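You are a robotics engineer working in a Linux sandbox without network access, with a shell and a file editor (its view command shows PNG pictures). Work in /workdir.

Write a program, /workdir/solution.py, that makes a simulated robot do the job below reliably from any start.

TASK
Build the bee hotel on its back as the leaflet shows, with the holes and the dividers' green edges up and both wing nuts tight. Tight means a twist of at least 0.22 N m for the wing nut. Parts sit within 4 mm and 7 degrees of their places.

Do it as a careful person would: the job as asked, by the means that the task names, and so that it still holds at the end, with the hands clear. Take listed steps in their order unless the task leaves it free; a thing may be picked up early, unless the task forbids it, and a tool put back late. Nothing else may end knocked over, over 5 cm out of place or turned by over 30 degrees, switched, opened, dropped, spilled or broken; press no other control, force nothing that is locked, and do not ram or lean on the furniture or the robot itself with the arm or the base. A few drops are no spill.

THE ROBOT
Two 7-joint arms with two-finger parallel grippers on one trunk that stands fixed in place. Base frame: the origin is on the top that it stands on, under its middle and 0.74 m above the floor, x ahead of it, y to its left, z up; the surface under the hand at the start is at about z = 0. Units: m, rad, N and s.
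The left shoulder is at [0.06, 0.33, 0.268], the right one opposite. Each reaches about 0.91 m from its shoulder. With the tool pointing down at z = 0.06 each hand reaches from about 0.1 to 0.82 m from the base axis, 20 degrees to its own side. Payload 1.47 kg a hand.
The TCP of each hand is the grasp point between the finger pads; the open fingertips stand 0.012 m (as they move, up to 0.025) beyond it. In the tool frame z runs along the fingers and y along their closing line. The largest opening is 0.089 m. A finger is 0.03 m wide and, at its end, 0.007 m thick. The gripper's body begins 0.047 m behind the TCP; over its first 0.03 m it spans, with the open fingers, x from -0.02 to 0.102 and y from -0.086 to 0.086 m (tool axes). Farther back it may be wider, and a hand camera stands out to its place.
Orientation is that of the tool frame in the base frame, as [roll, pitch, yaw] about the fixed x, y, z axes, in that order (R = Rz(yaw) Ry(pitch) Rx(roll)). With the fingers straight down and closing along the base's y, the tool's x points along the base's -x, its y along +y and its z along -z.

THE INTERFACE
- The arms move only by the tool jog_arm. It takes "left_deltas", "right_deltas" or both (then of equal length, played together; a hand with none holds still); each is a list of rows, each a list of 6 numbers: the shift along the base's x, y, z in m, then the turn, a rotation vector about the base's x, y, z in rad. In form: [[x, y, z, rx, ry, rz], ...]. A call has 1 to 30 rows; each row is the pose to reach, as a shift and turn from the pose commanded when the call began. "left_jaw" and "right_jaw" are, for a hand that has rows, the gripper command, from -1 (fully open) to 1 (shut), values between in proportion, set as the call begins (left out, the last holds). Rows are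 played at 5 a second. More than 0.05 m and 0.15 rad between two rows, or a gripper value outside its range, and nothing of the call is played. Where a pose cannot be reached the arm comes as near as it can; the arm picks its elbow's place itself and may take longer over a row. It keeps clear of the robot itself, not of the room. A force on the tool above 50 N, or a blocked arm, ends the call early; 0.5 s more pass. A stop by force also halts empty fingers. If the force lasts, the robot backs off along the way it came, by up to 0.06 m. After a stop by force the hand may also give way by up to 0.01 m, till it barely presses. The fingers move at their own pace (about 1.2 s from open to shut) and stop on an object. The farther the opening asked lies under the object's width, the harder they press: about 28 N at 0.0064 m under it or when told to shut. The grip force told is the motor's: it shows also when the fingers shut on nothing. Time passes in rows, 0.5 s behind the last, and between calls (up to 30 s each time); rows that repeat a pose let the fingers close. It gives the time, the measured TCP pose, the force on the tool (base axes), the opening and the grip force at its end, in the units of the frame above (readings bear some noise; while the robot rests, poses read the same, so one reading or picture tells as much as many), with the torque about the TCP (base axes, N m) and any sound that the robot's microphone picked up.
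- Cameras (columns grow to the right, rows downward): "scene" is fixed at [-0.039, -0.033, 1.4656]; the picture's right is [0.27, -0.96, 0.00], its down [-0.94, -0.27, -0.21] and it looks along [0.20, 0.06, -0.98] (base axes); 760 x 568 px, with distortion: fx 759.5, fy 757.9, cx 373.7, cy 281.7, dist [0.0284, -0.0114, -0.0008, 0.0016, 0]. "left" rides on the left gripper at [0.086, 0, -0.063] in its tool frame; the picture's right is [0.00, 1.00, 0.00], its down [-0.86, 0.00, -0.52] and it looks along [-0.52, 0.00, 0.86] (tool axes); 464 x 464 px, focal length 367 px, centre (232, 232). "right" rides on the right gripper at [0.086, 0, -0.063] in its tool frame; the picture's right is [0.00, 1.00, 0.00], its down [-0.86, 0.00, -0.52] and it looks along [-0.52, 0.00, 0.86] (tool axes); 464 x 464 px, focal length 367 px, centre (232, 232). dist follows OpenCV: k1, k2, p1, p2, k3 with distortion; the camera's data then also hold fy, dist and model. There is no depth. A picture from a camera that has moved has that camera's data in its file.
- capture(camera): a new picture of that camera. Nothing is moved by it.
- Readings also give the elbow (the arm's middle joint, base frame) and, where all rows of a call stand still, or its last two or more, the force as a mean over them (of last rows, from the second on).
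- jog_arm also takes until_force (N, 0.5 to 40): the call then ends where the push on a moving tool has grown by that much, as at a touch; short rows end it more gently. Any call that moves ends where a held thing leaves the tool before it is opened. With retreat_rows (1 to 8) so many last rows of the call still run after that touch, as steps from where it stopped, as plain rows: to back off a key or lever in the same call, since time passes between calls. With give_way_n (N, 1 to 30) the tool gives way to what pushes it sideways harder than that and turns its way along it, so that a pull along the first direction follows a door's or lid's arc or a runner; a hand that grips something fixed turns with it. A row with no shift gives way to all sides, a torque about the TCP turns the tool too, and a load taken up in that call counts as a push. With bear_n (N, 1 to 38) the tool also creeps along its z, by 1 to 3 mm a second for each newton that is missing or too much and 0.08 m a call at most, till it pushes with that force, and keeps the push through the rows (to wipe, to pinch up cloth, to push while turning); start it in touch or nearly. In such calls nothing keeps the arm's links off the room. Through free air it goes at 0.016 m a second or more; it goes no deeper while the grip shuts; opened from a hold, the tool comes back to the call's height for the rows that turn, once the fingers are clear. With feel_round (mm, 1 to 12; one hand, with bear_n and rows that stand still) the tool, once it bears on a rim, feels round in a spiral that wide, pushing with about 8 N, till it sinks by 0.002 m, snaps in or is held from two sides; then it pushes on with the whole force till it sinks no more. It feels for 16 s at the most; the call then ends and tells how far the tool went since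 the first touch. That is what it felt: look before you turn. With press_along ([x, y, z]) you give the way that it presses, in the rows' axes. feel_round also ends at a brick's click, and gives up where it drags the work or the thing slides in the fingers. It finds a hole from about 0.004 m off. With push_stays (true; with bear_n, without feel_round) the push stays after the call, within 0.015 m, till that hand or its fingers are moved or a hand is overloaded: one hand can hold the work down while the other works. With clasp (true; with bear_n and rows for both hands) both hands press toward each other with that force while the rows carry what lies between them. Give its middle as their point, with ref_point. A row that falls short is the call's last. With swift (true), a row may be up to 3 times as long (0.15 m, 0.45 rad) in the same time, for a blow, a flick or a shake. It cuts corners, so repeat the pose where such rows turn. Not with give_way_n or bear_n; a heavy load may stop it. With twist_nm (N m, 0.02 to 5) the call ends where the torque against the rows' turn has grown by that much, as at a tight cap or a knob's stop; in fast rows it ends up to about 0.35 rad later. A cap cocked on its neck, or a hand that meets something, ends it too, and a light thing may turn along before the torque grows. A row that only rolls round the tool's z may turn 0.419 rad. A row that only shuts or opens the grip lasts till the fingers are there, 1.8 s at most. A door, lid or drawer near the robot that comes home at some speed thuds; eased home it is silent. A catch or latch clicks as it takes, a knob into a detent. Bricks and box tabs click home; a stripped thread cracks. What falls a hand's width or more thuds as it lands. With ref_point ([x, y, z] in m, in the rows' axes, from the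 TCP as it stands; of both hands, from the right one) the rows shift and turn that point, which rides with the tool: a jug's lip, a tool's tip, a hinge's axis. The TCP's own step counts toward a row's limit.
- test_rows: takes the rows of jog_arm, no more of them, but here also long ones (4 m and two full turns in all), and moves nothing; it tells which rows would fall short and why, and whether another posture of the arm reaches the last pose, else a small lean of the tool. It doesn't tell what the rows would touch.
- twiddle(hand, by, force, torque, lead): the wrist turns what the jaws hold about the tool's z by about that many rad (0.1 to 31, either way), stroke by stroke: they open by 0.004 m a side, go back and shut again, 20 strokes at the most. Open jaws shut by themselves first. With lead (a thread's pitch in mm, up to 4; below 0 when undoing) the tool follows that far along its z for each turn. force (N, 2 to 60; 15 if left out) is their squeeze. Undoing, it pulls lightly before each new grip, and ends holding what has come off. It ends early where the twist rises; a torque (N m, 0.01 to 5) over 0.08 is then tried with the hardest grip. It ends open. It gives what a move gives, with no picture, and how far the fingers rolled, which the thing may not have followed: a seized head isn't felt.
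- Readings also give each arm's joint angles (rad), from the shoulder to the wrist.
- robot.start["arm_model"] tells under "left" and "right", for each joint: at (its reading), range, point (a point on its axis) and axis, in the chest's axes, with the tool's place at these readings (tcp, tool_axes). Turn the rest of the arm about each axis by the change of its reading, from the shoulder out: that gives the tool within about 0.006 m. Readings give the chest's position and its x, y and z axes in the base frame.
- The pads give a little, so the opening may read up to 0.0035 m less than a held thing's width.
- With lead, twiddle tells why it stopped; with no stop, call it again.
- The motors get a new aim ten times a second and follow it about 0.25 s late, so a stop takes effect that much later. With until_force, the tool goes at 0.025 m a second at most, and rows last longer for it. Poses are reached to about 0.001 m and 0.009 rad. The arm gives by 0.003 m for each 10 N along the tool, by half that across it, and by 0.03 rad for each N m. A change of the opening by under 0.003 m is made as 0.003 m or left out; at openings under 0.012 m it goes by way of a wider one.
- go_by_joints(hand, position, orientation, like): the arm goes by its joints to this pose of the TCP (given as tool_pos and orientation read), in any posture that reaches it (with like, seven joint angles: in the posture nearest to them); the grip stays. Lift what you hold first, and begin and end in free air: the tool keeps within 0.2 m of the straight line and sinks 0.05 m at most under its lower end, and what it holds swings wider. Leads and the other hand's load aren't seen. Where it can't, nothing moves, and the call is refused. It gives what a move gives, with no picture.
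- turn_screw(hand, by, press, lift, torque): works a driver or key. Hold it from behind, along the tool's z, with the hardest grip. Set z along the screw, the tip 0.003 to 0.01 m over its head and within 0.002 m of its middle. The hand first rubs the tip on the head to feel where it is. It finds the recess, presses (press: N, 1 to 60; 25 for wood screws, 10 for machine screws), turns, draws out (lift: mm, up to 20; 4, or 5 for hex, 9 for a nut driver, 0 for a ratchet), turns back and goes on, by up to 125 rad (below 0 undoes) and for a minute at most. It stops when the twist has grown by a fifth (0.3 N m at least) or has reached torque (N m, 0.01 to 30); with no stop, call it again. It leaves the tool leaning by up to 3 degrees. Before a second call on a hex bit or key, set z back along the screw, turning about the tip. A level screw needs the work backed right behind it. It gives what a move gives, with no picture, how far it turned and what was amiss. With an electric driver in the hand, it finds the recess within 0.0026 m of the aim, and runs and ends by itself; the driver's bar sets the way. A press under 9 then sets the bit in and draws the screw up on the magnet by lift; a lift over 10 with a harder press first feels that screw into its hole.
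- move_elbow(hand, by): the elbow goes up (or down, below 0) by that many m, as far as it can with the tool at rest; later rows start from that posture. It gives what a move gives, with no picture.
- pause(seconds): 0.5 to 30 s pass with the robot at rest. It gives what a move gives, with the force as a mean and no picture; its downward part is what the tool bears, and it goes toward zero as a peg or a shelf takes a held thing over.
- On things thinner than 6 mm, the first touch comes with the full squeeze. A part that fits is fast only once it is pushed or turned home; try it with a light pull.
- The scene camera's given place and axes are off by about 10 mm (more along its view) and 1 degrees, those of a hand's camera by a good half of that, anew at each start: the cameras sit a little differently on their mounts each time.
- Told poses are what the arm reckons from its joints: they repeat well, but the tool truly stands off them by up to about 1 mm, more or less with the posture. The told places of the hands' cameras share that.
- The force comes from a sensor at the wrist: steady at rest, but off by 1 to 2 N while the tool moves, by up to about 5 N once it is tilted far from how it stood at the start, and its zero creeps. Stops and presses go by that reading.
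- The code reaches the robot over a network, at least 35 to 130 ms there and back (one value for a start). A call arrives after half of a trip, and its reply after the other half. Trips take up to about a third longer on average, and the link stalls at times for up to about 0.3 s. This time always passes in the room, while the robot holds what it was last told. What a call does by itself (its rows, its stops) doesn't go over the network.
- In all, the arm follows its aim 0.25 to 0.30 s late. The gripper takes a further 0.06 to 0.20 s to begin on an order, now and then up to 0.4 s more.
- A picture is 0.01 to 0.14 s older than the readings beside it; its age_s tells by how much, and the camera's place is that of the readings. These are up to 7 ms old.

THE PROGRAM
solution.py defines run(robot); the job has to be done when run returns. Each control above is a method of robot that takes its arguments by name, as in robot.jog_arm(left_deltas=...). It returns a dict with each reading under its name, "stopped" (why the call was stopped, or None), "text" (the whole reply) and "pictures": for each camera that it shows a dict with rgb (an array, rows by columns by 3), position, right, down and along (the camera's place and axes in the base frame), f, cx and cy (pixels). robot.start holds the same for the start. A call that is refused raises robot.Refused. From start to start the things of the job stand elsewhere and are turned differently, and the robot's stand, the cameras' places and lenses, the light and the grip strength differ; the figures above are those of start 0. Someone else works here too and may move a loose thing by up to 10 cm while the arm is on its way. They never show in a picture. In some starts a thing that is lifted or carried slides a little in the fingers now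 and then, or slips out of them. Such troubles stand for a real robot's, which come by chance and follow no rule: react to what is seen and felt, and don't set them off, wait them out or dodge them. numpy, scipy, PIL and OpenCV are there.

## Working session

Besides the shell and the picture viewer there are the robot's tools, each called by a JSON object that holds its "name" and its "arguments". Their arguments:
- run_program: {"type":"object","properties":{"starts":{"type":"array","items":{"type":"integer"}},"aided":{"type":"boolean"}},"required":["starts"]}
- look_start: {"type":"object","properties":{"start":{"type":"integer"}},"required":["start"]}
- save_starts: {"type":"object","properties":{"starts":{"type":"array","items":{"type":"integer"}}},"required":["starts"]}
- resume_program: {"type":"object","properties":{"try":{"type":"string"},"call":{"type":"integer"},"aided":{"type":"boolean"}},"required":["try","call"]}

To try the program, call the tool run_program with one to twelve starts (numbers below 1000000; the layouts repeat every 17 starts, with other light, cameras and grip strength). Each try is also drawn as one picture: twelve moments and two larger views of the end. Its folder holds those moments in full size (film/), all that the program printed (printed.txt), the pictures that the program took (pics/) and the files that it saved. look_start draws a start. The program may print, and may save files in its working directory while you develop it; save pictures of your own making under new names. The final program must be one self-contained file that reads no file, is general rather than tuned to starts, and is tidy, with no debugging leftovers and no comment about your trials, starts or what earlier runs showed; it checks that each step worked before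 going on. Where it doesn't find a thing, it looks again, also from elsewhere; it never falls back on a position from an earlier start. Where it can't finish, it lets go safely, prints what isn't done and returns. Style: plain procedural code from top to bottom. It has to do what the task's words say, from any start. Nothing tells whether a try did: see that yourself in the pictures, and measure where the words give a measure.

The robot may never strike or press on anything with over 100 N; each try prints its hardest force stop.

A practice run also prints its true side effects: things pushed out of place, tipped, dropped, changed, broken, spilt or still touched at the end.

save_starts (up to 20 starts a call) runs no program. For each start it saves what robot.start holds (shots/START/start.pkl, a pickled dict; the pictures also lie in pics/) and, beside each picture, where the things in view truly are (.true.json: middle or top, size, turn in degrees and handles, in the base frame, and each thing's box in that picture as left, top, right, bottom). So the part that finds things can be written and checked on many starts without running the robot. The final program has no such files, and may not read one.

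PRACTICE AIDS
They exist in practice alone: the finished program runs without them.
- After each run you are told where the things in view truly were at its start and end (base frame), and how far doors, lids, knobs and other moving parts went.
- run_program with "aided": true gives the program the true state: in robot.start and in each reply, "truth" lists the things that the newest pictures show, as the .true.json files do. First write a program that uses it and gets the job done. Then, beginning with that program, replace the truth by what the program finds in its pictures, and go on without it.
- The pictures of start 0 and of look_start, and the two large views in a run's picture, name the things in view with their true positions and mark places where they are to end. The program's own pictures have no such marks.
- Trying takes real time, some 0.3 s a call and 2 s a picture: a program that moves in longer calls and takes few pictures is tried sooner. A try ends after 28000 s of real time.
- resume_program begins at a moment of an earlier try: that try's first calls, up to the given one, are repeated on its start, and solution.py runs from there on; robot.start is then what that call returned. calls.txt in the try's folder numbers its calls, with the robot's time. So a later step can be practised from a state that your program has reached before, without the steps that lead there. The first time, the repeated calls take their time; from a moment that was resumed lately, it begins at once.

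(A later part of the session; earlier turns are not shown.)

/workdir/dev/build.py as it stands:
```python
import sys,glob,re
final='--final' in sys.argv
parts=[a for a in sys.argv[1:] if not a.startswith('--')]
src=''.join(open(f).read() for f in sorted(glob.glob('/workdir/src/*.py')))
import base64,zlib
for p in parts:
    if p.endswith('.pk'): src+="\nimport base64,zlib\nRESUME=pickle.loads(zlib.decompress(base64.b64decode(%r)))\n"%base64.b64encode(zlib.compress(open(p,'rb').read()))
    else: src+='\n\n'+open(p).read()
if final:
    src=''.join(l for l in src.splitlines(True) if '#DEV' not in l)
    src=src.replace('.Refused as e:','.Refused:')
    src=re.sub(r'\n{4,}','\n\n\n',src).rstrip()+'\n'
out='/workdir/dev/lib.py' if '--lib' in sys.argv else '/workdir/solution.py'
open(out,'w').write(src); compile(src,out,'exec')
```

```bash
cd /workdir && cat src/50_parts.py src/52_table.py
```

```text
# ---------------------------------------------------------------- picking up

def grip_at(point, heading, tilt, width):
    """The tool pose that has the middle of the fingertips at this point once they are shut to this width."""
    return tool_pose(np.array(point) * MM, heading, tilt) @ rigid((0, 0, -fingertip(width)))


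def grips_for(name):
    """The width of the part between the fingers, the opening to come with, and (cost, tool pose in its frame)."""
    if name in DIVIDERS:
        ways = ((0, 0.55, 22, 52), (0.5, 0.7, 19, 53), (1.5, 0, 28, 47), (2.5, -0.3, 28, 47))
        return 6 * MM, 20 * MM, [
            (cost, grip_at(((-offset if name == 'short divider' else 8) * np.cos(heading), 0, z), heading, tilt, 6 * MM))
            for heading in (0, PI) for cost, tilt, offset, z in ways]
    if name == 'guard':
        return 20 * MM, 38 * MM, [(0, grip_at((25 * np.cos(heading), 0, 7.5), heading, 0, 20 * MM)) for heading in (0, PI)]
    if name in INSERTS + UPTURNED_INSERTS:
        headings = np.arange(0, 2 * PI - 0.01, PI / 2 if 'block' in name else PI / 6)
        tilts = (0, -0.2, -0.35, -0.5, 0.2, 0.35) if name in INSERTS else (0, -0.2, -0.35, 0.2)
        return 47 * MM, 62 * MM, [(cost + 2 * abs(tilt), grip_at((0, 0, z), heading, tilt, 47 * MM))
                                  for heading in headings for tilt in tilts for cost, z in ((0, 40), (2, 47))]
    if name in LYING_INSERTS:
        return 47 * MM, 62 * MM, [(cost + 2 * heading, grip_at((0, 0, 8 + 15 * abs(tilt)), heading, tilt, 47 * MM))
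                                  for heading in (0, PI) for cost, tilt in ((0, -0.15), (0.3, -0.3), (0.3, 0), (2, 0.2))]
    if name in ('standing nut', 'upturned nut'):
        offset = 0 if name == 'standing nut' else 10
        return 38 * MM, 52 * MM, [(0, grip_at((0, s * offset, 2), s * PI / 2, 0, 38 * MM)) for s in (1, -1)]
    ways = ((0, 0, -10), (0.4, -0.15, -6), (0.8, -0.3, -3), (1.5, -0.45, 1), (0.6, 0.15, -10), (1.5, 0.3, -10), (3, 0.5, -10))
    if name != 'lying nut':
        ways = ((0, -0.15, -4), (0.5, -0.3, 2), (1.5, 0, -10), (3, 0.3, -13), (4, 0.5, -13))
    return 38 * MM, 52 * MM, [
        (cost + 4 * abs(skew), grip_at((0, y, 0.8 + 15 * abs(np.sin(tilt))), skew - PI / 2, tilt, 38 * MM))
        for skew in (0, 0.17, -0.17) for cost, tilt, y in ways]


def screened(thing, pose):
    """Whether something else stands between the hand's camera at this pose and the thing."""
    top = apply(thing['pose'], [(0, 0, KINDS[thing['kind']]['level'])])
    return hidden((pose @ CAMERA)[:3, 3], top, obstacles(thing))[0]


def crowding(room):
    return 0.15 * max(0, 12 * MM - room) / MM


def grasp_options(thing, place):
    """Each free grip for each hand, with a cost that also looks ahead to the thing's place in the case."""
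    _, gap, grips = grips_for(thing['kind'])
    options, solids, points = [], obstacles(thing), hand_points(gap)
    goal = (case_pose() @ place)[:3, 3]
    ahead = {hand: 0.4 * (abs(state['aim'][hand][1, 3]) > 0.65) + 10 * max(0, 0.28 - radius(hand, goal))
             + awkwardness(hand, tool_pose(goal, azimuth(hand, goal))) for hand in HANDS}
    for cost, grip in grips:
        pose = thing['pose'] @ grip
        hover = backed_off(pose, 0.085)
        room = clearance(line(hover, pose, 0.012), points, solids)
        if thing['kind'] in DIVIDERS or room > 1 * MM:
            cost += sum(weight * screened(thing, backed_off(pose, back)) for weight, back in ((0.5, 0), (1, 0.032), (5, 0.085)))
            for hand in HANDS:
                failures = sum(hand == other and norm((tried - pose)[:3]) < 0.3 for other, tried in state['tried'])
                total = cost + crowding(room) + awkwardness(hand, pose) + ahead[hand] + 0.5 * failures
                options.append((total, hand, [hover, pose], grip))
    return options


def case_pose():
    return things('case')[0]['pose']


def descend(hand, end, steps, limit):
    """Go straight to the end pose till something is touched. steps: (till this far from the end, row length)."""
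    start, poses = state['aim'][hand], []
    total = norm((end - start)[:3, 3])
    for left, step in steps:
        if left < total:
            stop = shifted(end, (start - end)[:3, 3] * left / total)
            poses += line(poses[-1] if poses else start, stop, step)
    return play(hand, poses + [end], until_force=limit)


def find_holes(thing, view):
    """Turn a lying insert's pose so that its holes are toward x, going by the end that is in view."""
    side = apply(inverse(thing['pose']), camera_of(view)[:3, 3])[0]
    face = apply(thing['pose'], lattice([32.5 * np.sign(side)], np.arange(-14, 15), np.arange(12, 36)))
    if abs(side) > 0.065 and in_sight(view, face, obstacles(thing)).all():
        dark, light = np.percentile(sample(channel(view, 'light'), project(view, face)[None]), (8, 85))
        log('   holes?', side, dark, light, dark / light)  #DEV
        thing['holes found'] = True
        if (dark < 0.6 * light) != (side > 0):
            thing['pose'] = thing['pose'] @ flat(0, 0, PI)


def look_for(thing, view):
    """Follow a thing in a new picture. Returns how it has moved; where it isn't seen, it is struck off the list."""
    name, before = thing['kind'], thing['pose']
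    names = INSERTS if name in INSERTS else next(names for names in ATTITUDES.values() if name in names)
    if not any(thing is seen for seen in note(view, names, before[:3, 3])):
        thing['pose'], share = locate(view, name, before, 5 * MM, MM)
        log('   NOTE not recognised, share there', share)  #DEV
        if share < max(0.5, KINDS[name]['least'][1] - 0.2):
            forget(thing)
            raise Trouble('the %s is not where it was' % name)
    if thing['kind'] != name:
        raise Trouble('the %s does not stand as it did' % name)
    if name in LYING_INSERTS and 'holes found' not in thing:
        find_holes(thing, view)
    return inverse(before) @ thing['pose']


def pick_up(thing, place):
    """Grip the thing and lift it a little. Returns the hand that holds it."""
    name = thing['kind']
    width, gap, _ = grips_for(name)
    state['last seen'] = thing['pose'][:3, 3]
    for _ in range(4):
        option = go_to_best(grasp_options(thing, place))
        if option is None:
            raise Trouble('the %s cannot be reached' % name)
        _, hand, _, grip = option
        log('pick', name, hand, 'cost', option[0], 'at', thing['pose'][:2, 3], 'lean', norm(lean_and_heading(grip)[0]))  #DEV
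        if opening(hand) < gap:
            set_opening(hand, FULL_OPENING)
        change = look_for(thing, look(hand))
        if norm(change[:3, 3]) < 0.012 and abs(yaw_of(change)) < 0.15:
            break
    else:
        raise Trouble('the %s does not keep its place' % name)
    state['tried'].append((hand, thing['pose'] @ grip))
    for distance in (0.032, 0):
        pose = backed_off(thing['pose'] @ grip, distance)
        if distance:
            move(hand, pose, step=0.015, width=gap, rest=2)
            set_opening(hand, gap)
        elif descend(hand, pose, [(0, 0.003)], 5):
            raise Trouble('the fingers met something on their way to the %s' % name)
        if screened(thing, pose):
            continue
        now, share = locate(look(hand), name, thing['pose'], 3 * MM, 0.6 * MM, bulk_of(things('case')))
        log('   near', distance, share, (inverse(thing['pose']) @ now)[:2, 3] / MM, yaw_of(inverse(thing['pose']) @ now), true_miss(name, now))  #DEV
        if share < 0.35:
            raise Trouble('the %s is not between the fingers' % name)
        if distance:
            thing['pose'] = now
    held_width = set_opening(hand, 0)
    log('   width', held_width, 'force', force(hand))  #DEV
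    if not -4.5 * MM < held_width - width < 2.5 * MM:
        raise Trouble('the grip on the %s is not as it should be' % name)
    forget(thing)
    state['held'] = {'kind': name, 'grip': inverse(grip), 'width': held_width, 'hand': hand}
    lifted = shifted(state['aim'][hand], (0, 0, 0.03))
    play(hand, line(state['aim'][hand], lifted, 0.008) + line(lifted, backed_off(lifted, 0.05), 0.02))
    check_hold()
    return hand


def measure_grip(view):
    """Find how the held part now sits in the fingers: it can slide along the pads and pivot between them.
    The camera hardly sees a nut's depth, so that is left as it was."""
    held = state['held']
    name, pads = held['kind'], rigid((0, 0, fingertip(held['width']) - 7 * MM))
    start = view['tool'] @ pads
    shape = moved_shape(KINDS[name]['shape'], inverse(pads) @ held['grip'])
    slides = (0, 1, 5) if name == 'standing nut' else (0, 1, 2, 5)
    pose, share = start, 0
    for axes, reach, margin in ((slides, 0, 0), (slides, 22, 0.03), (slides + (4,), 0, 0.07), (slides + (4,), 12, 0.12)):
        if share + margin < 1:
            ranges = {axis: (reach * MM, MM) if axis < 3 else (0.4, 0.02) for axis in (0, 2, 4) if axis in axes}
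            guess = search_pose(view, shape, start, ranges) if reach else start
            other, other_share = fit_pose(view, shape, guess, axes, spans=(6, 4, 3, 2, 2))
            if other_share > share + margin:
                pose, share = other, other_share
    change = inverse(start) @ pose
    pose = pose @ inverse(pads) @ held['grip']
    log('   in hand', share, np.round(change[:3, 3] / MM, 1), np.degrees(turn_of(change)).round(1), 'width', view['width'], true_miss(name, pose))  #DEV
    if share < 0.45:
        raise Trouble('the %s does not sit in the fingers as it should' % name)
    held['grip'] = inverse(view['tool']) @ pose
    return pose


def check_divider_grip(view):
    """A held divider is seen edge-on, where a slide and a pivot look alike. Either shifts its near end in the
    picture; then it has to be gripped anew."""
    held = state['held']
    name, start = held['kind'], view['tool'] @ held['grip']
    view, shape = edge_view(view, name, start), KINDS[name]['shape']
    along = shape['points'][:, 0] * np.sign(held['grip'][0, 0])
    near = along > along.max() - 0.04
    end = dict(shape, points=shape['points'][near], tangents=shape['tangents'][near])
    pose, _ = fit_pose(view, end, start, (1, 5), spans=(4, 3))
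    pose, share = fit_pose(view, end, search_pose(view, end, pose, {0: (0.014, 0.5 * MM)}), (0, 1, 5))
    shift = (inverse(start) @ pose)[0, 3]
    log('   in hand', share, np.round((inverse(start) @ pose)[:3, 3] / MM, 1), np.degrees(turn_of(inverse(start) @ pose)).round(1), 'width', view['width'], true_miss(name, pose))  #DEV
    if abs(shift) > (1.4 + 0.3 * len(state['mishaps'])) * MM or share < 0.45:
        raise Trouble('the %s has slid in the fingers' % name)
    held['grip'] = inverse(view['tool']) @ pose
    return pose


def true_miss(name, pose):  #DEV
    key = 'wing nut' if name in NUTS else name.split()[-1] if name in FALLEN_INSERTS else {'case': 'hotel case'}.get(name, name)  #DEV
    mid = apply(pose, {'case': (0, 0.031, 0.0525)}.get(name, (0, 0, KINDS[name]['height'] / 2)))  #DEV
    ts = [t for t in state.get('truth') or [] if key in t['name']]  #DEV
    if not ts: return ''  #DEV
    t = min(ts, key=lambda t: norm(t['centre'] - mid))  #DEV
    return 'TRUE %s yaw %.1f tilt %s' % (np.round((t['centre'] - mid) / MM, 1), np.degrees(wrap(np.radians(t['yaw']) - yaw_of(pose), KINDS[name]['period'])), t['tilt'])  #DEV


# ---------------------------------------------------------------- setting down and standing up

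def let_go(hand):
    set_opening(hand, state['held']['width'] + 0.014)
    state['held'] = None
    start = state['aim'][hand]
    clear = backed_off(start, 0.03)
    play(hand, line(start, clear, 0.012))
    move(hand, backed_off(clear, 0.055), width=FULL_OPENING, rest=3)


def table_spots(hand):
    return [np.array([x, y * SIDE[hand], 0]) for x in np.arange(0.18, 0.57, 0.06) for y in np.arange(-0.14, 0.47, 0.06)]


def set_down(hand):
    """Stand the held part on a free spot of the table, the way up it was, and let go."""
    held, options, solids = state['held'], [], obstacles()
    points = np.vstack([hand_points(held['width'] + 0.03), held_points(hand)])
    heading = lean_and_heading(inverse(held['grip']))[1]
    for spot in table_spots(hand):
        for turn in (0, 0.8, -0.8, 1.6, -1.6):
            home = rigid(spot, (0, 0, azimuth(hand, spot) + turn - heading))
            pose = home @ inverse(held['grip'])
            room = clearance([pose, shifted(pose, (0, 0, 0.03))], points, solids)
            if room > 5 * MM:
                cost = crowding(room - 0.015) + awkwardness(hand, pose) + 2 * norm((pose - state['aim'][hand])[:2, 3])
                options.append((cost, hand, [shifted(pose, (0, 0, 0.07)), pose], home))
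    option = go_to_best(options)
    if option is None:
        raise Trouble('there is no free spot for the %s' % held['kind'])
    descend(hand, shifted(option[2][1], (0, 0, -8 * MM)), [(0.05, 0.005), (0, 0.002)], 4)
    log('   NOTE set down', option[3][:2, 3], (measured(hand) - option[2][1])[:3, 3] / MM, force(hand))  #DEV
    check_hold()
    let_go(hand)
    state['things'].append({'kind': held['kind'], 'pose': option[3]})


def free_hands():
    """After a mishap: set down what is still held, and take the hands up and away."""
    try:
        check_hold()
        if state['held']:
            set_down(state['held']['hand'])
    except Trouble as trouble:
        print('Mishap:', trouble)
    if state['held']:
        hand = state['held']['hand']
        descend(hand, at_height(state['aim'][hand], 0.02), [(0, 0.003)], 4)
        let_go(hand)
    for hand in HANDS:
        if state['aim'][hand][2, 3] < 0.2:
            set_opening(hand, max(opening(hand), 0.006) + 0.014)
            move(hand, backed_off(state['aim'][hand], 0.05), step=0.015)
            rise(hand)


def tipping_options(hand, tilt, points):
    """Free spots at which the hand can tilt this far and set the held points on the table.
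    It points across the arm there, where the wrist has room to bend."""
    options, solids = [], obstacles()
    outside = np.vstack([hand_points(0.07), held_points(hand)])
    for spot in table_spots(hand):
        for cost, turn in ((0, -1.4), (0.3, -1.9), (0.6, 1.4)):
            heading = azimuth(hand, spot) + SIDE[hand] * turn
            pose = tool_pose((0, 0, 0), heading, tilt)
            cloud = apply(pose, points)
            pose = shifted(pose, spot - (*cloud[:, :2].mean(0), cloud[:, 2].min()))
            stations = [tool_pose(spot + (0, 0, 0.2), heading), shifted(pose, (0, 0, 0.08)), pose]
            cost += 3 * norm(spot - (0.45, 0.4 * SIDE[hand], 0)) + awkwardness(hand, pose) + awkwardness(hand, stations[0])
            if cost < 4:
                room = clearance([p for a, b in zip(stations, stations[1:]) for p in line(a, b)], outside, solids)
                forearm = np.linspace(apply(pose, (0, 0, -0.247)), SHOULDER[hand], 11)[1:6]
                if room > 5 * MM and clearance([np.eye(4)], forearm, solids) > 0.05:
                    options.append((cost + crowding(room - 0.03), hand, stations, rigid(spot, (0, 0, heading))))
    return options


def tip_up(thing, name, place):
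    """Take a fallen part, tip it till it can only settle with the side toward the camera up, and let go."""
    hand = pick_up(thing, place)
    in_hand = state['held']['grip'] @ RESTS[thing['kind']]
    upright = np.arctan2(in_hand[0, 2], -in_hand[2, 2]) % (2 * PI)
    if name in NUTS:
        tilt, corners = min(1.3, upright - 0.37), [(x, y, 0) for x, y in ring(8, 24)]
    else:
        tilt, corners = min(1.3, upright), [(x, y, z) for x, y in OUTLINES[name] for z in (0, 65)]
    option = go_to_best(tipping_options(hand, tilt, apply(in_hand, np.array(corners) * MM)))
    if option is None:
        raise Trouble('there is no free spot to tip the %s up' % thing['kind'])
    above, over, pose = option[2]
    log('tip at', tilt, option[3][:2, 3], option[0], state['reading'][hand + '_joint angles'])  #DEV
    stopped = play(hand, line(above, over))
    log('   tilted', state['reading'][hand + '_joint angles'], state['reading'][hand + '_elbow'])  #DEV
    if not stopped:
        descend(hand, shifted(pose, (0, 0, -2 * MM)), [(0.025, 0.005), (0, MM)], 4)
    check_hold()
    if (measured(hand) - pose)[2, 3] > 0.025:
        raise Trouble('the hand cannot tip the %s up' % thing['kind'])
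    log('   set down', (measured(hand) - pose)[:3, 3] / MM, force(hand))  #DEV
    set_opening(hand, state['held']['width'] + 0.023)
    state['held'] = None
    state['things'].append({'kind': thing['kind'].replace('upturned', 'lying') if 'upturned' in thing['kind'] else name,
                            'pose': option[3] @ flat(0, 0, PI / 2 if name in NUTS else 0)})
    play(hand, line(state['aim'][hand], over, 0.02) + line(over, above))


def easiest(some, place):
    return min(some, key=lambda thing: min([option[0] for option in grasp_options(thing, place)] + [99]))


def fetch(name, places):
    """Pick up a part of this kind, standing one up first where none stands. Returns the hand that holds it."""
    search_for(ATTITUDES[name], len(places))
    for _ in range(4):
        if things(name):
            return pick_up(easiest(things(name), places[0]), places[0])
        tip_up(easiest(things(*ATTITUDES[name]), places[0]), name, places[0])
    raise Trouble('the %s does not come to stand' % name)
```

```bash
cd /workdir && cat src/55_case.py src/60_nuts.py src/90_run.py
```

```text
# ---------------------------------------------------------------- putting into the case

TRIES = [(0, 0), (0, 0), (1.3, 0), (-1.3, 0), (0, 0), (0, 1), (0, -1), (2.6, 0), (-2.6, 0)]


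def measure_case(view, blockers=(), reach=0.004):
    """Follow the case in a close view. Returns whether it was seen there."""
    shape = FILLED_CASE if state['done'] else EMPTY_CASE
    case = things('case')[0]
    blockers = list(blockers) + [solid for name, place in state['done']
                                 for solid in placed(KINDS[name]['bulk'], case['pose'] @ place)]
    pose, share = fit_pose(view, shape, case['pose'], (0, 1, 5), blockers)
    guess = search_pose(view, shape, case['pose'], {0: (reach, MM), 1: (reach, MM), 5: (5 * reach, 0.01)}, blockers)
    other, other_share = fit_pose(view, shape, guess, (0, 1, 5), blockers)
    if other_share > share + 0.05:
        pose, share = other, other_share
    change = inverse(case['pose']) @ pose
    log('   case', share, change[:2, 3] / MM, np.degrees(yaw_of(change)), true_miss('case', pose))  #DEV
    if share > 0.5:
        case['pose'] = pose
    return share > 0.5


def find_case_again(hand):
    """Look for the case as a whole with this hand, which is empty."""
    middle = apply(case_pose(), (0, 0.016, 0.073))
    poses = [facing(middle, 0.38, azimuth(hand, middle) + turn, tilt) for turn, tilt in ((0, 0.3), (1.2, 0.1), (-1.2, 0.1))]
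    for view in views_from(hand, poses):
        if note(view, ['case']):
            return
    raise Trouble('the case is not where it was')


def aim_at(hand, place, height):
    """Bring the held part this high above its place in the case, going by new pictures of both.
    Close above the case the guard hides it, so there the first picture has to do."""
    name = state['held']['kind']
    for attempt in range(3):
        check_hold()
        view = look(hand)
        part = check_divider_grip(view) if name in DIVIDERS else measure_grip(view)
        if not (attempt and name == 'guard' or measure_case(view, placed(KINDS[name]['bulk'], part), 0.008)):
            return False
        goal = shifted(case_pose() @ place, (0, 0, height)) @ inverse(state['held']['grip'])
        goal = goal @ inverse(view['tool']) @ state['aim'][hand]
        change = inverse(state['aim'][hand]) @ goal
        move(hand, goal, step=0.012, rest=1)
        if norm(change[:3, 3]) < 0.012 and norm(turn_of(change)) < 0.03:
            break
    return True


def place_options(hand, places, entry):
    """Each way round of each place, with the cost of the hand's pose there."""
    held, options = state['held'], []
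    period = KINDS[held['kind']]['period']
    tall = [solid for solid in FILLED_CASE['solids'] if solid[-2, 3] < -0.076]
    solids = obstacles(things('case')[0]) + placed(tall, case_pose())
    points = hand_points(held['width'] + 0.012)
    for place in places:
        for turn in np.arange(0, 2 * PI - 0.01, period):
            turned = place @ flat(0, 0, turn)
            pose = case_pose() @ turned @ inverse(held['grip'])
            if held['kind'] in INSERTS:
                pose = shifted(pose, (0, 0, RIM + 1.5 * MM - apply(pose, hand_points(held['width']))[:, 2].min()))
            hover = shifted(case_pose() @ turned, (0, 0, entry + 0.04)) @ inverse(held['grip'])
            room = clearance(line(hover, pose, 0.012), points, solids)
            if room > 1 * MM:
                options.append((crowding(room) + awkwardness(hand, pose), hand, [hover, pose], (place, turned)))
    return options


def is_fast(hand, free):
    """Try the held part with a light pull. One that is fast keeps the hand from rising or hangs the case's weight
    on it; free is the force that was read in free air."""
    level = at_height(state['aim'][hand], measured(hand)[2, 3])
    for lift in np.array([1.8, 3, 4.5, 6.5]) * MM:
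        move(hand, shifted(level, (0, 0, lift)), step=MM, rest=2)
        log('   pull', lift / MM, (measured(hand) - level)[2, 3] / MM, force(hand) - free, opening(hand))  #DEV
        if lift - (measured(hand) - level)[2, 3] > 1.6 * MM or (free - force(hand))[2] > 2.5:
            move(hand, level)
            return True
    return False


def put_in(hand, places):
    """Lower the held part into one of these places and let go. Returns the place and whether it went all the way.
    A part that sticks on the way is let go as well, since pulling it out would lift the case."""
    name = state['held']['kind']
    for _ in range(3):
        entry = (STUD_TOP - 6 * MM if name == 'guard' else RIM) - places[0][2, 3]
        option = go_to_best(place_options(hand, places, entry))
        if option is None:
            raise Trouble('the place of the %s cannot be reached' % name)
        place, turned = option[3]
        x, y = TRIES[state['misses'] % len(TRIES)]
        log('put', name, 'cost', option[0], place[:2, 3], x, y)  #DEV
        if not aim_at(hand, turned @ flat(x * MM, y * MM, 0), entry + 5 * MM):
            find_case_again(OTHER[hand])
            continue
        start, free = state['aim'][hand], force(hand)
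        depth = entry + 5 * MM
        if name in INSERTS:
            depth = apply(start, hand_points(opening(hand)))[:, 2].min() - RIM - 1.5 * MM
        end = shifted(start, (0, 0, -depth - (0 if name in INSERTS else 1.5 * MM)))
        descend(hand, end, [(depth - 12 * MM, 1.5 * MM), (6 * MM, 4 * MM), (0, 1.5 * MM)], 5)
        short = measured(hand)[2, 3] - (start[2, 3] - depth)
        log('   down: short by', short / MM, 'force', force(hand))  #DEV
        check_hold()
        if short < (48 if name in DIVIDERS else 3.5) * MM or is_fast(hand, free):
            let_go(hand)
            return place, short < 2.5 * MM
        state['misses'] += 1
        move(hand, shifted(start, (0, 0, 0.01)), step=0.012)
    raise Trouble('the %s does not go into its place' % name)


def sits_in_place(view, name, place):
    pose, share = locate(view, name, case_pose() @ place, 4 * MM, 0.8 * MM)
    change = inverse(case_pose() @ place) @ pose
    log('   sits', name, share, change[:2, 3] / MM, np.degrees(yaw_of(change)), true_miss(name, pose))  #DEV
    return share > 0.5 and norm(change[:3, 3]) < 3.5 * MM


def press_home(hand, name, place):
    """Where there is a doubt, press lightly on the part with the shut fingers and feel its height."""
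    tops = apply(case_pose() @ place, [(x, 0, KINDS[name]['height'] + fingertip(0))
                                       for x in ((0,) if name in INSERTS else (0.045, -0.045))])
    options = []
    for turn in np.arange(4) * PI / 2:
        poses = [tool_pose(top, yaw_of(case_pose()) + turn) for top in tops]
        options.append((awkwardness(hand, poses[0]), hand, [shifted(poses[0], (0, 0, 0.08))] + poses, None))
    option = go_to_best(options)
    if option is None:
        raise Lost('the %s cannot be checked in its place' % name)
    set_opening(hand, 0)
    heights = []
    for pose in 3 * option[2][1:]:
        move(hand, at_height(pose, state['aim'][hand][2, 3]))
        descend(hand, shifted(pose, (0, 0, -8 * MM)), [(0.065, 0.01), (0, 0.002)], 8)
        heights.append((measured(hand) - pose)[2, 3])
        log('   NOTE pressed', heights[-1] / MM)  #DEV
        move(hand, shifted(pose, (0, 0, 0.06)))
        if len(heights) >= len(tops) and max(heights[-len(tops):]) < 3.5 * MM:
            break
    else:
        raise Lost('the %s is stuck above its place' % name)
    set_opening(hand, FULL_OPENING)
    if heights[-1] < -6 * MM:
        raise Trouble('the %s is not in its place' % name)


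def fit_part(name, places):
    """Fetch a part of this kind, put it in one of the places and see that it sits there."""
    hand = fetch(name, places)
    place, home = put_in(hand, places)
    view = look(hand)
    measure_case(view, placed(KINDS[name]['bulk'], case_pose() @ place))
    if not (sits_in_place(view, name, place) and home):
        press_home(hand, name, place)
    return place


# ---------------------------------------------------------------- the wing nuts

PITCH, NUT_SEAT, TIGHT = 1.25 * MM, 96 * MM, 0.34


def twist(hand, angle, step, **options):
    """Turn clockwise about the fingers' axis, sinking with the thread; a turn back keeps the height."""
    start, count = state['aim'][hand], int(np.ceil(abs(angle) / step))
    turns = np.arange(1, count + 1) * angle / count
    return play(hand, [start @ rigid((0, 0, max(0, turn) * PITCH / (2 * PI)), (0, 0, turn)) for turn in turns], **options)


def torque(hand):
    return state['reading'][hand + '_moment'][2]


def start_nut(hand, stud):
    """Set the held nut on the stud and turn it till the thread has it. Returns the nut's pose."""
    for _ in range(4):
        options = []
        for turn in np.arange(12) * PI / 6:
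            place = stud @ flat(0, 0, turn)
            pose = case_pose() @ place @ inverse(state['held']['grip'])
            facing_case = -np.sign(stud[0, 3]) * np.cos(yaw_of(pose) - yaw_of(case_pose()))
            cost = awkwardness(hand, pose) + awkwardness(hand, pose @ flat(0, 0, PI / 2)) - 1.5 * facing_case
            options.append((cost, hand, [shifted(pose, (0, 0, 0.04)), pose, pose @ flat(0, 0, PI / 2)], place))
        option = go_to_best(options)
        if option is None:
            raise Trouble('the stud cannot be reached')
        log('nut on', stud[0, 3], 'cost', option[0])  #DEV
        if not (aim_at(hand, option[3], 0.02) and aim_at(hand, option[3], 6 * MM)):
            find_case_again(OTHER[hand])
            continue
        above, free = state['aim'][hand], force(hand)
        descend(hand, shifted(above, (0, 0, -10 * MM)), [(0, 0.7 * MM)], 3)
        log('   touch', (measured(hand) - above)[:3, 3] / MM, force(hand) - free)  #DEV
        touch = shifted(above, (0, 0, measured(hand)[2, 3] - above[2, 3]))
        move(hand, shifted(touch, (0, 0, -0.7 * MM)))
        twist(hand, PI / 2, 0.12, twist_nm=0.12)
        log('   first turn', (measured(hand) - above)[:3, 3] / MM, force(hand) - free, torque(hand), opening(hand))  #DEV
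        if is_fast(hand, free):
            nut = state['aim'][hand] @ state['held']['grip']
            set_opening(hand, 0.05)
            state['held'] = None
            return flat(*nut[:2, 3], yaw_of(nut), nut[2, 3])
        move(hand, shifted(state['aim'][hand], (0, 0, 0.02)), step=0.01)
        check_hold()
        slid = (touch @ state['held']['grip'])[2, 3] - STUD_TOP
        state['held']['grip'] = shifted(state['held']['grip'], (0, 0, max(slid, -MM)))
    raise Trouble('the wing nut does not catch the thread')


def over_wings(nut, heading):
    return tool_pose(apply(nut, (0, 0, 13 * MM + fingertip(3 * MM))), heading)


def stroke_start(hand, nut):
    """The wrist's roll from which half a turn is free of the robot and of all else."""
    level, roll = over_wings(nut, yaw_of(state['aim'][hand])), present_roll(hand)
    solids, points = obstacles(things('case')[0]), hand_points(0.05)
    for first in PI / 2 + np.array([0, 0.4, -0.4, 0.8, -0.8, 1.1, -1.1]):
        rolls = np.r_[np.linspace(roll, first + 0.1, 8), np.linspace(first + 0.1, first - PI - 0.1, 14)]
        poses = [level @ flat(0, 0, roll - other) for other in rolls]
        if clearance(poses, points, solids) > 5 * MM and in_reach(hand, poses):
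            return first
    raise Trouble('the hand has no room to turn the wing nut')


def wing_grip(hand, nut, first):
    """Turn the open fingers back to both sides of the wings, as near to the given roll as may be, and shut them."""
    heading, most = yaw_of(state['aim'][hand]), first + 0.08 - present_roll(hand)
    back = most - (heading + most - yaw_of(nut)) % PI
    turns = np.linspace(0, back, int(abs(back) / 0.4) + 2)
    if play(hand, [over_wings(nut, heading + turn) for turn in turns]):
        raise Trouble('the hand cannot turn back over the wing nut')
    if not 1.5 * MM < set_opening(hand, 0) < 7 * MM:
        raise Trouble('the wings of the nut are not between the fingers')


def tighten(hand, slack):
    """Turn on in small steps till three readings in a row show the wanted twist. Returns their mean."""
    readings = []
    while len(readings) < 3 or (np.mean(readings[-3:]) <= TIGHT and len(readings) < 22):
        play(hand, [state['aim'][hand] @ flat(0, 0, 0.025)] * 2)
        readings.append(torque(hand) - slack)
    log('      proof', np.round(readings, 2).tolist())  #DEV
    return np.mean(readings[-3:])


def screw_down(hand, nut):
    """Turn the nut down in half turns till it takes the wanted twist."""
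    first = stroke_start(hand, nut['pose'])
    log('   strokes from', first)  #DEV
    for _ in range(22):
        slack = torque(hand)
        wing_grip(hand, nut['pose'], first)
        start, angle = state['aim'][hand], max(0.1, present_roll(hand) - first + PI)
        stopped = twist(hand, angle, 0.27, twist_nm=0.13)
        log('   stroke', round(angle, 2), 'z', nut['pose'][2, 3] / MM, force(hand), torque(hand) - slack, slack, opening(hand), state['reading'][hand + '_joint angles'][6], true_miss('standing nut', nut['pose']))  #DEV
        reached = tighten(hand, slack) if stopped or torque(hand) - slack > 0.12 else 0
        turn = (yaw_of(start) - yaw_of(measured(hand)) + 1) % (2 * PI) - 1
        nut['pose'] = nut['pose'] @ flat(0, 0, -turn, max(-turn * PITCH / (2 * PI), NUT_SEAT - MM - nut['pose'][2, 3]))
        set_opening(hand, 0.05)
        if reached > TIGHT:
            return
    raise Trouble('the wing nut does not get tight')


def back_to_nut(nut):
    """Look at a nut that was left on its stud and bring the open fingers round it. Returns the hand."""
    options = []
    for hand in HANDS:
        for roll in (0, 1.2, -1.2):
            pose = over_wings(nut['pose'], azimuth(hand, nut['pose'][:3, 3]) + roll)
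            failures = sum(hand == other for other in nut['hands'])
            options.append((awkwardness(hand, pose) + failures, hand, [shifted(pose, (0, 0, 0.06)), pose], None))
    option = go_to_best(options)
    if option is None:
        raise Trouble('the wing nut on its stud cannot be reached')
    hand = option[1]
    nut['hands'].append(hand)
    set_opening(hand, FULL_OPENING)
    view = look(hand)
    measure_case(view, reach=0.015)
    stud = at_height(case_pose() @ nut['stud'], nut['pose'][2, 3])
    found = recognise(view, 'standing nut', stud[:3, 3], 0.01, stud[2, 3])
    if not found:
        state['started'] = None
        raise Trouble('the wing nut is not on its stud')
    log('   back to nut', found[0][0], (found[0][2] - stud)[:3, 3] / MM, true_miss('standing nut', found[0][2]))  #DEV
    nut['pose'] = flat(*stud[:2, 3], yaw_of(found[0][2]), stud[2, 3])
    set_opening(hand, 0.05)
    if descend(hand, over_wings(nut['pose'], yaw_of(state['aim'][hand])), [(0, 0.004)], 5):
        raise Trouble('the fingers met something on their way to the wing nut')
    return hand


def fit_nut(studs):
    """Fetch a wing nut, set it on one of the studs and screw it tight; after a mishap go on with the same nut."""
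    if state['started']:
        hand = back_to_nut(state['started'])
    else:
        hand = fetch('standing nut', studs)
        stud = min(studs, key=lambda stud: abs(radius(hand, (case_pose() @ stud)[:3, 3]) - 0.45))
        state['started'] = {'stud': stud, 'pose': start_nut(hand, stud), 'hands': [hand]}
    nut = state['started']
    screw_down(hand, nut)
    look(hand)  #DEV
    log('tight at', nut['pose'][2, 3] / MM, true_miss('standing nut', nut['pose']))  #DEV
    move(hand, shifted(state['aim'][hand], (0, 0, 0.06)), width=FULL_OPENING)
    if nut['pose'][2, 3] > NUT_SEAT + 4 * MM:
        raise Lost('a wing nut is tight before it has reached the guard')
    measure_case(look(hand), reach=0.015)
    return nut['stud']


# ---------------------------------------------------------------- the job

def cell(x, y, yaw=0.0):
    return flat(x * MM, y * MM, yaw, FLOOR)


STEPS = [('long divider', [cell(0, 0)]),
         ('short divider', [cell(-28, 0, PI / 2), cell(28, 0, PI / 2)]),
         ('block', [cell(-56, 28), cell(56, -28)]),
         ('log', [cell(-56, -28), cell(56, 28)]),
         ('cane bundle', [cell(0, 28), cell(0, -28)]),
         ('guard', [flat(0, 0, 0, 76 * MM)]),
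         ('standing nut', [flat(STUD_X, 0, 0, STUD_TOP), flat(-STUD_X, 0, 0, STUD_TOP)])]


def free_places(places):
    return [place for place in places if not any(np.allclose(place, taken) for _, taken in state['done'])]


def begin(robot):
    state.update(robot=robot, reading=robot.start, things=[], rack=[], done=[], held=None, cast={},
                 mount={hand: CAMERA for hand in HANDS})
    state['aim'] = {hand: measured(hand) for hand in HANDS}


def checkpoint():  #DEV
    pickle.dump({k: v for k, v in state.items() if k not in ('robot', 'reading')}, open('state%03d.pk' % state['calls'], 'wb'))  #DEV
    log('checkpoint', len(state['done']))  #DEV


def fit_next(name, places):
    """Fit one part, starting over after each mishap."""
    state.update({'tried': [], 'misses': 0, 'last seen': None, 'started': None, 'mishaps': []})
    while True:
        try:
            state['done'].append((name, fit_nut(places) if name in NUTS else fit_part(name, places)))
            return
        except Trouble as trouble:
            log('TROUBLE', trouble)  #DEV
            checkpoint()  #DEV
            free_hands()
            state['mishaps'].append(str(trouble))
            if isinstance(trouble, Lost) or state['mishaps'].count(str(trouble)) > 5 or len(state['mishaps']) > 12:
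                raise


def run(robot):
    begin(robot)
    try:
        if 'RESUME' in globals(): state.update(RESUME); globals().update(take_stock=lambda: None)  #DEV
        take_stock()
        checkpoint()  #DEV
        for name, places in STEPS:
            while free_places(places):
                fit_next(name, free_places(places))
                checkpoint()  #DEV
    except Trouble as trouble:
        missing = [name.replace('standing', 'wing') for name, places in STEPS for _ in free_places(places)]
        print('Not finished: %s. Still to be fitted: %s.' % (trouble, ', '.join(missing)))
        return  #DEV
    except Exception:  #DEV
        print(traceback.format_exc())  #DEV
    for hand in HANDS:
        try:
            park(hand)
        except Trouble as trouble:
            print('Not parked: %s.' % trouble)
```

```bash
cd /workdir && cat dev/t2.py && cat dev/edit.py && cat dev/tools.py && cat dev/sum.py && ls runs | tail -40 && df -h /workdir | tail -1
```

```text
from tools import *
import lib,re,sys,collections
from multiprocessing import Pool
def jobs(pres):
    out=[]
    for pre in pres:
      for r in sorted(glob.glob(f'/workdir/runs/{pre}*')):
        first=False
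        for l in open(r+'/log.txt'):
            m=re.search(r'pick (.*?) (left|right) cost.*lean (\S+)',l)
            if m: name,lean=m[1],round(float(m[3]),2); first=None
            m=re.search(r'put .* cost \S+ \[(.*?)\]',l)
            if m: place=np.array(m[1].split(),float)
            if ' in hand ' in l and name in INSERTS:
                n=int(l.split()[0]); first=first or n
                out.append((r.split('/')[-1],n,first,name,lean,place))
    return out
def joined(*shapes):
    return {'solids':sum([s['solids'] for s in shapes],[]),'points':np.vstack([s['points'] for s in shapes]),'tangents':np.vstack([s['tangents'] for s in shapes])}
BASE={n:KINDS[n]['shape'] for n in INSERTS}
def outl(name,r,sp,top):
    o=[tuple(np.multiply(p,r/23.5)) for p in OUTLINES[name]]
    lines=loop(o,0.4)+(loop(o,64.6) if top else [])+(uprights(o,2,63) if len(o)==4 else [])
    return make_shape([prism(np.multiply(o,0.97),0,64)],lines,sp)
VAR={'holes':BASE,'bottom':{n:joined(BASE[n],outl(n,23.2,2,False)) for n in INSERTS},'both':{n:joined(BASE[n],outl(n,23.2,2,True)) for n in INSERTS}}
def one(j):
    run,n,first,name,lean,place=j
    loads(run,first); g=state['held']['grip']
    v=loads(run,n); res={}
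    ts=[t for t in v['truth'] if name in t['name']]
    for k,sh in VAR.items():
        KINDS[name]['shape']=sh[name]; state['held']['grip']=g
        shares=[]; lib.log=lambda *a: shares.append(a[1])
        try: p=measure_grip(v)
        except Trouble: res[k]=np.r_[np.full(3,np.nan),shares[0]]; continue
        mid=apply(p,(0,0,0.0325))
        if not ts: return None
        t=min(ts,key=lambda t:norm(t['centre']-mid))
        h=rigid(turn=(0,0,-lean_and_heading(v['tool'])[1]))[:3,:3]
        res[k]=np.r_[h@(t['centre']-mid)/MM,shares[0]]
    return j,res
if __name__=='__main__':
    R=[r for r in Pool(8).map(one,jobs(['031','033'])) if r]
    np.set_printoptions(precision=2,suppress=True)
    for key in sorted({(j[3],j[4]) for j,_ in R}):
        for k in VAR:
            a=np.array([r[k] for j,r in R if (j[3],j[4])==key])
            print(key,k,len(a),'mean',np.nanmean(a,0),'sd',np.nanstd(a,0),'max',np.nanmax(abs(a[:,:3]),0),'minshare',a[:,3].min().round(2))
def sub(p,*pairs):
    p='/workdir/'+p; s=open(p).read()
    for a,b in pairs:
        assert a in s,(p,a)
        s=s.replace(a,b)
    open(p,'w').write(s)
def between(p,a,b,new):
    p='/workdir/'+p; s=open(p).read(); i=s.index(a); j=s.index(b,i+1) if b else len(s)
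    open(p,'w').write(s[:i]+new+s[j:])
# parametrised shapes for fitting the dimensions
from lib import *
import glob,pickle
def loadv(f):
    d=pickle.load(open(f,'rb')); v=make_view(d['P'],d['hand'],d['tool'],d['width']); v['truth']=d.get('truth'); v['file']=f; v['rgb']=d['P']['rgb']; return v
def truth(views,name):
    out=[]
    for v in views:
        for t in v['truth'] or []:
            if t['name']==name and not any(norm(np.subtract(k['centre'],t['centre']))<0.02 for k in out): out.append(t)
    return out
def case_truth(views):
    t=truth(views,'hotel case')[0]
    return flat(*t['centre'][:2],np.radians(t['yaw']))@rigid((0,-0.031,0))
def fixed_shape(fn,d,d0,spacing=3.0):
    solids,lines=fn(d); l0=np.array(fn(d0)[1],float); P=[];T=[]
    for (a,b),(a0,b0) in zip(np.array(lines,float),l0):
        n=max(1,int(norm(b0-a0)/spacing)); P.append(a+np.outer((np.arange(n)+.5)/n,b-a)); T.append(np.tile((b-a)/norm(b-a),(n,1)))
    return dict(solids=solids,points=np.vstack(P)*MM,tangents=np.vstack(T))
def draw(view,items,sc=2,blockers=()):
    im=cv2.resize(np.ascontiguousarray(view['rgb'][:,:,::-1]),None,fx=sc,fy=sc,interpolation=cv2.INTER_CUBIC)
    for shape,pose in items:
        pts=apply(pose,shape['points']); k=in_sight(view,pts,placed(shape['solids'],pose)+list(blockers))
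        for u in project(view,pts[k]): cv2.circle(im,tuple(np.round(((u+.5)*sc-.5)*16).astype(int)),14,(255,0,255),-1,cv2.LINE_AA,4)
    return im

import os
def runviews(r,pat='*'): return [loadv(f) for f in sorted(glob.glob(r+f'/v*_{pat}.pkl'))]
RUNS=sorted(glob.glob('/workdir/runs/00[67]_*'))
def setup(r):
    f=r+'/mount.pk'
    state['mount']={h:CAMERA for h in HANDS}
    if not os.path.exists(f):
        cs={}
        for h in HANDS:
            vs=runviews(r,h+'_calib'); cs[h]=calibrate_camera(vs,case_truth(vs))
        pickle.dump((state['mount'],cs),open(f,'wb'))
    state['mount'],cs=pickle.load(open(f,'rb')); return cs
def ortho(v,pose,ur,vr,s=6,grid=10,gamma=1):
    u=np.arange(ur[0]*s,ur[1]*s)/s; w=np.arange(vr[1]*s,vr[0]*s,-1)/s
    X=np.stack(np.broadcast_arrays(u[None,:],w[:,None],0.),-1)*MM
    uv=project(v,apply(pose,X)).astype(np.float32)
    im=cv2.remap(np.ascontiguousarray(v['rgb'][:,:,::-1]),uv[...,0],uv[...,1],cv2.INTER_CUBIC)
    ov=im.copy()
    for g in range(int(np.ceil(ur[0]/grid))*grid,ur[1],grid):
        x=int((g-ur[0])*s); cv2.line(ov,(x,0),(x,im.shape[0]),(255,0,255),1)
        for i in (im,ov): cv2.putText(i,str(g),(x+1,12),0,0.4,(0,255,255),1)
    for g in range(int(np.ceil(vr[0]/grid))*grid,vr[1],grid):
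        y=int((vr[1]-g)*s); cv2.line(ov,(0,y),(im.shape[1],y),(255,0,255),1)
        for i in (im,ov): cv2.putText(i,str(g),(1,y-1),0,0.4,(0,255,255),1)
    return cv2.addWeighted(im,0.65,ov,0.35,0)
def tile(ims,cols,name='/workdir/tmp/a.png'):
    h=max(i.shape[0] for i in ims);w=max(i.shape[1] for i in ims)
    ims=[cv2.copyMakeBorder(i,0,h-i.shape[0],0,w-i.shape[1],0) for i in ims]
    while len(ims)%cols: ims.append(ims[0]*0)
    cv2.imwrite(name,np.vstack([np.hstack(ims[i:i+cols]) for i in range(0,len(ims),cols)]))
def tpose(t,z=0): return flat(*t['centre'][:2],np.radians(t['yaw']),z)
def central(v,name):
    ts=truth([v],name); return min(ts,key=lambda t:norm(project(v,np.array(t['centre']))-232))
state['mount']={h:CAMERA for h in HANDS}
def loads(run,n):
    f=glob.glob(f'/workdir/runs/{run}*/v{int(n):03d}_*.pkl')[0]; d=pickle.load(open(f,'rb'))
    state.update(mount=d['mount'],cast=d['cast'],things=d['things'],held=d['held'],offline=True,truth=d.get('truth'),done=d.get('done',[]),rack=[])
    v=loadv(f); return v
def show(run,ns,cols=3,sc=1.1,name='/workdir/tmp/a.png'):
    ims=[]
    for n in ns:
        v=loads(run,n); items=[(KINDS[t['kind']]['shape'],t['pose']) for t in state['things'] if KINDS[t['kind']]['shape']]
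        if state['held']: items.append((KINDS[state['held']['kind']]['shape'],v['tool']@state['held']['grip']))
        im=np.ascontiguousarray(draw(v,items,sc)[::-1,::-1]); cv2.putText(im,str(n),(5,20),0,0.6,(0,255,255),2); ims.append(im)
    tile(ims,cols,name)
if __name__=='__main__':
    import sys
    show(sys.argv[1],sys.argv[4:],int(sys.argv[2]),float(sys.argv[3]))
import sys,re,glob
import numpy as np
for r in sorted(sum([glob.glob(f'/workdir/runs/{a}*') for a in sys.argv[1:]],[])):
    print('==',r.split('/')[-1]); last=''; tests=0
    try: L=open(r+'/log.txt').read().splitlines()
    except: continue
    for l in L:
        w=l.split()
        if len(w)<3: continue
        if w[2]=='pick': last=' '.join(w[3:6])
        show=False
        if 'test:' in l: tests+=1
        m=re.search(r'in hand (\S+) \[(.*?)\] \[(.*?)\]',l)
        if m:
            s=float(m[1]); d=np.array(m[2].split(),float); a=np.array(m[3].split(),float)
            show= s<0.58 or abs(d).max()>1.6 or abs(a).max()>2.5
        m=re.search(r'near \S+ (\S+) \[(.*?)\]',l)
        if m: show= float(m[1])<0.5 or abs(np.array(m[2].split(),float)).max()>2
        m=re.search(r'   case (\S+) \[(.*?)\]',l)
        if m: show= float(m[1])<0.55 or abs(np.array(m[2].split(),float)).max()>3
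        m=re.search(r'sits \D+ (\S+) \[(.*?)\]',l)
        if m: show= float(m[1])<0.65 or abs(np.array(m[2].split(),float)).max()>2.5
        m=re.search(r'short by (\S+) force',l)
        if m: show= float(m[1])>1.5
        m=re.search(r'TRUE \[(.*?)\]',l)
        if m and 'stroke' not in l and 'sits' not in l and abs(np.array(m[1].split(),float)).max()>2.2: show=True
        if re.search('TROUBLE|trouble|fell short|no route|refused|NOTE',l): show=True
        if 'stop:' in l and 'as was asked' not in l and 'torque grew' not in l: show=True
        if show: print('  ',last[:12],'|',re.sub(r'\s+',' ',l)[:170])
    print('   failed tests',tests,'; last:',L[-1][:80])
029_start0
029_start3
029_start5
029_start7
030_start0
030_start1
030_start12
030_start3
030_start5
030_start7
031_start19
031_start21
031_start23
031_start25
031_start29
031_start30
031_start31
031_start32
031_start33
031_start34
031_start35
031_start8
032_start0
032_start10
032_start14
032_start2
032_start4
032_start7
033_start31
033_start36
033_start37
033_start38
033_start39
033_start40
033_start41
033_start42
033_start43
033_start44
033_start45
033_start46
/dev/vda        252G  9.7G   72G  12% /
```

```bash
cd /workdir && python3 dev/build.py --lib && cd dev && time python3 t2.py
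```

```text
('block', 0.0) holes 94 mean [-0.61  0.09 -0.07  0.95] sd [0.56 0.51 0.59 0.03] max [1.95 1.48 1.36] minshare 0.85
('block', 0.0) bottom 94 mean [-0.24  0.08  0.18  0.91] sd [0.45 0.51 0.53 0.04] max [1.28 1.49 1.35] minshare 0.79
('block', 0.0) both 94 mean [-0.23  0.07  0.21  0.83] sd [0.46 0.51 0.53 0.03] max [1.32 1.48 1.36] minshare 0.76
('block', 0.2) holes 4 mean [-0.73 -0.13  0.21  0.98] sd [0.24 0.24 0.45 0.02] max [1.12 0.47 0.57] minshare 0.96
('block', 0.2) bottom 4 mean [-0.12 -0.16  0.42  0.92] sd [0.39 0.24 0.46 0.03] max [0.77 0.49 0.78] minshare 0.87
('block', 0.2) both 4 mean [-0.11 -0.16  0.4   0.82] sd [0.39 0.24 0.47 0.02] max [0.76 0.5  0.78] minshare 0.8
('block', 0.35) holes 10 mean [ 0.23 -0.25 -0.05  0.98] sd [0.53 0.49 0.62 0.01] max [1.05 1.35 1.07] minshare 0.97
('block', 0.35) bottom 10 mean [ 0.22 -0.26 -0.07  0.94] sd [0.4  0.49 0.64 0.02] max [0.85 1.37 1.1 ] minshare 0.9
('block', 0.35) both 10 mean [ 0.23 -0.25 -0.08  0.84] sd [0.38 0.48 0.64 0.02] max [0.85 1.33 1.1 ] minshare 0.8
('block', 0.5) holes 12 mean [-0.91 -0.02  0.98  0.9 ] sd [6.82 0.75 0.58 0.06] max [13.87  2.17  1.75] minshare 0.74
('block', 0.5) bottom 12 mean [-0.1  -0.01  0.65  0.85] sd [0.44 0.25 0.51 0.06] max [0.81 0.47 1.29] minshare 0.77
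('block', 0.5) both 12 mean [-0.2  -0.04  0.39  0.8 ] sd [0.26 0.28 0.41 0.03] max [0.57 0.49 0.96] minshare 0.75
('cane bundle', 0.0) holes 76 mean [-0.66 -0.12 -0.09  0.97] sd [0.52 0.56 0.56 0.03] max [1.76 1.44 1.69] minshare 0.86
('cane bundle', 0.0) bottom 76 mean [-0.54 -0.12 -0.02  0.89] sd [0.46 0.56 0.53 0.02] max [1.61 1.45 1.48] minshare 0.84
('cane bundle', 0.0) both 76 mean [-0.46 -0.13  0.03  0.75] sd [0.46 0.55 0.54 0.02] max [1.58 1.46 1.39] minshare 0.68
('cane bundle', 0.2) holes 16 mean [-0.6  -0.14  0.09  1.  ] sd [0.45 0.44 0.32 0.01] max [1.58 1.05 0.57] minshare 0.97
('cane bundle', 0.2) bottom 16 mean [-0.41 -0.15  0.17  0.91] sd [0.38 0.43 0.31 0.02] max [1.23 1.05 0.74] minshare 0.87
('cane bundle', 0.2) both 16 mean [-0.17 -0.14  0.27  0.76] sd [0.39 0.43 0.3  0.01] max [1.05 1.06 0.89] minshare 0.74
('log', 0.0) holes 74 mean [-0.49 -0.16 -0.11  1.  ] sd [0.44 0.47 0.47 0.  ] max [1.36 1.6  1.58] minshare 0.98
('log', 0.0) bottom 74 mean [-0.07 -0.16  0.17  0.88] sd [0.4  0.47 0.46 0.04] max [0.95 1.59 1.34] minshare 0.74
('log', 0.0) both 74 mean [ 0.22 -0.17  0.47  0.59] sd [1.17 0.47 0.95 0.03] max [6.97 1.55 5.67] minshare 0.49
('log', 0.2) holes 10 mean [-0.51 -0.04 -0.17  0.99] sd [0.46 0.25 0.3  0.01] max [1.18 0.48 0.65] minshare 0.96
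('log', 0.2) bottom 10 mean [ 0.22 -0.07  0.14  0.83] sd [0.42 0.21 0.35 0.08] max [0.78 0.45 0.88] minshare 0.68
('log', 0.2) both 10 mean [ 1.19 -0.11  0.58  0.61] sd [2.16 0.2  0.9  0.06] max [7.58 0.45 3.07] minshare 0.51
('log', 0.35) holes 4 mean [-0.54 -0.15  0.29  1.  ] sd [0.15 0.1  0.41 0.  ] max [0.77 0.26 0.85] minshare 1.0
('log', 0.35) bottom 4 mean [ 0.71 -0.17  0.6   0.87] sd [0.15 0.06 0.42 0.03] max [0.9  0.23 1.18] minshare 0.83
('log', 0.35) both 4 mean [ 0.78 -0.17  0.63  0.66] sd [0.16 0.05 0.43 0.02] max [1.   0.23 1.24] minshare 0.64
('log', 0.5) holes 11 mean [ 8.42 -0.31  1.11  0.97] sd [6.86 0.56 0.6  0.03] max [15.18  1.47  2.03] minshare 0.91
('log', 0.5) bottom 11 mean [2.05 0.18 0.45 0.8 ] sd [1.13 0.43 0.96 0.04] max [3.64 1.18 2.03] minshare 0.74
('log', 0.5) both 11 mean [ 0.97  0.06 -0.24  0.71] sd [0.76 0.54 0.83 0.06] max [2.5  1.09 1.3 ] minshare 0.62
real	1m31.028s
user	2m26.676s
sys	0m31.879s
```

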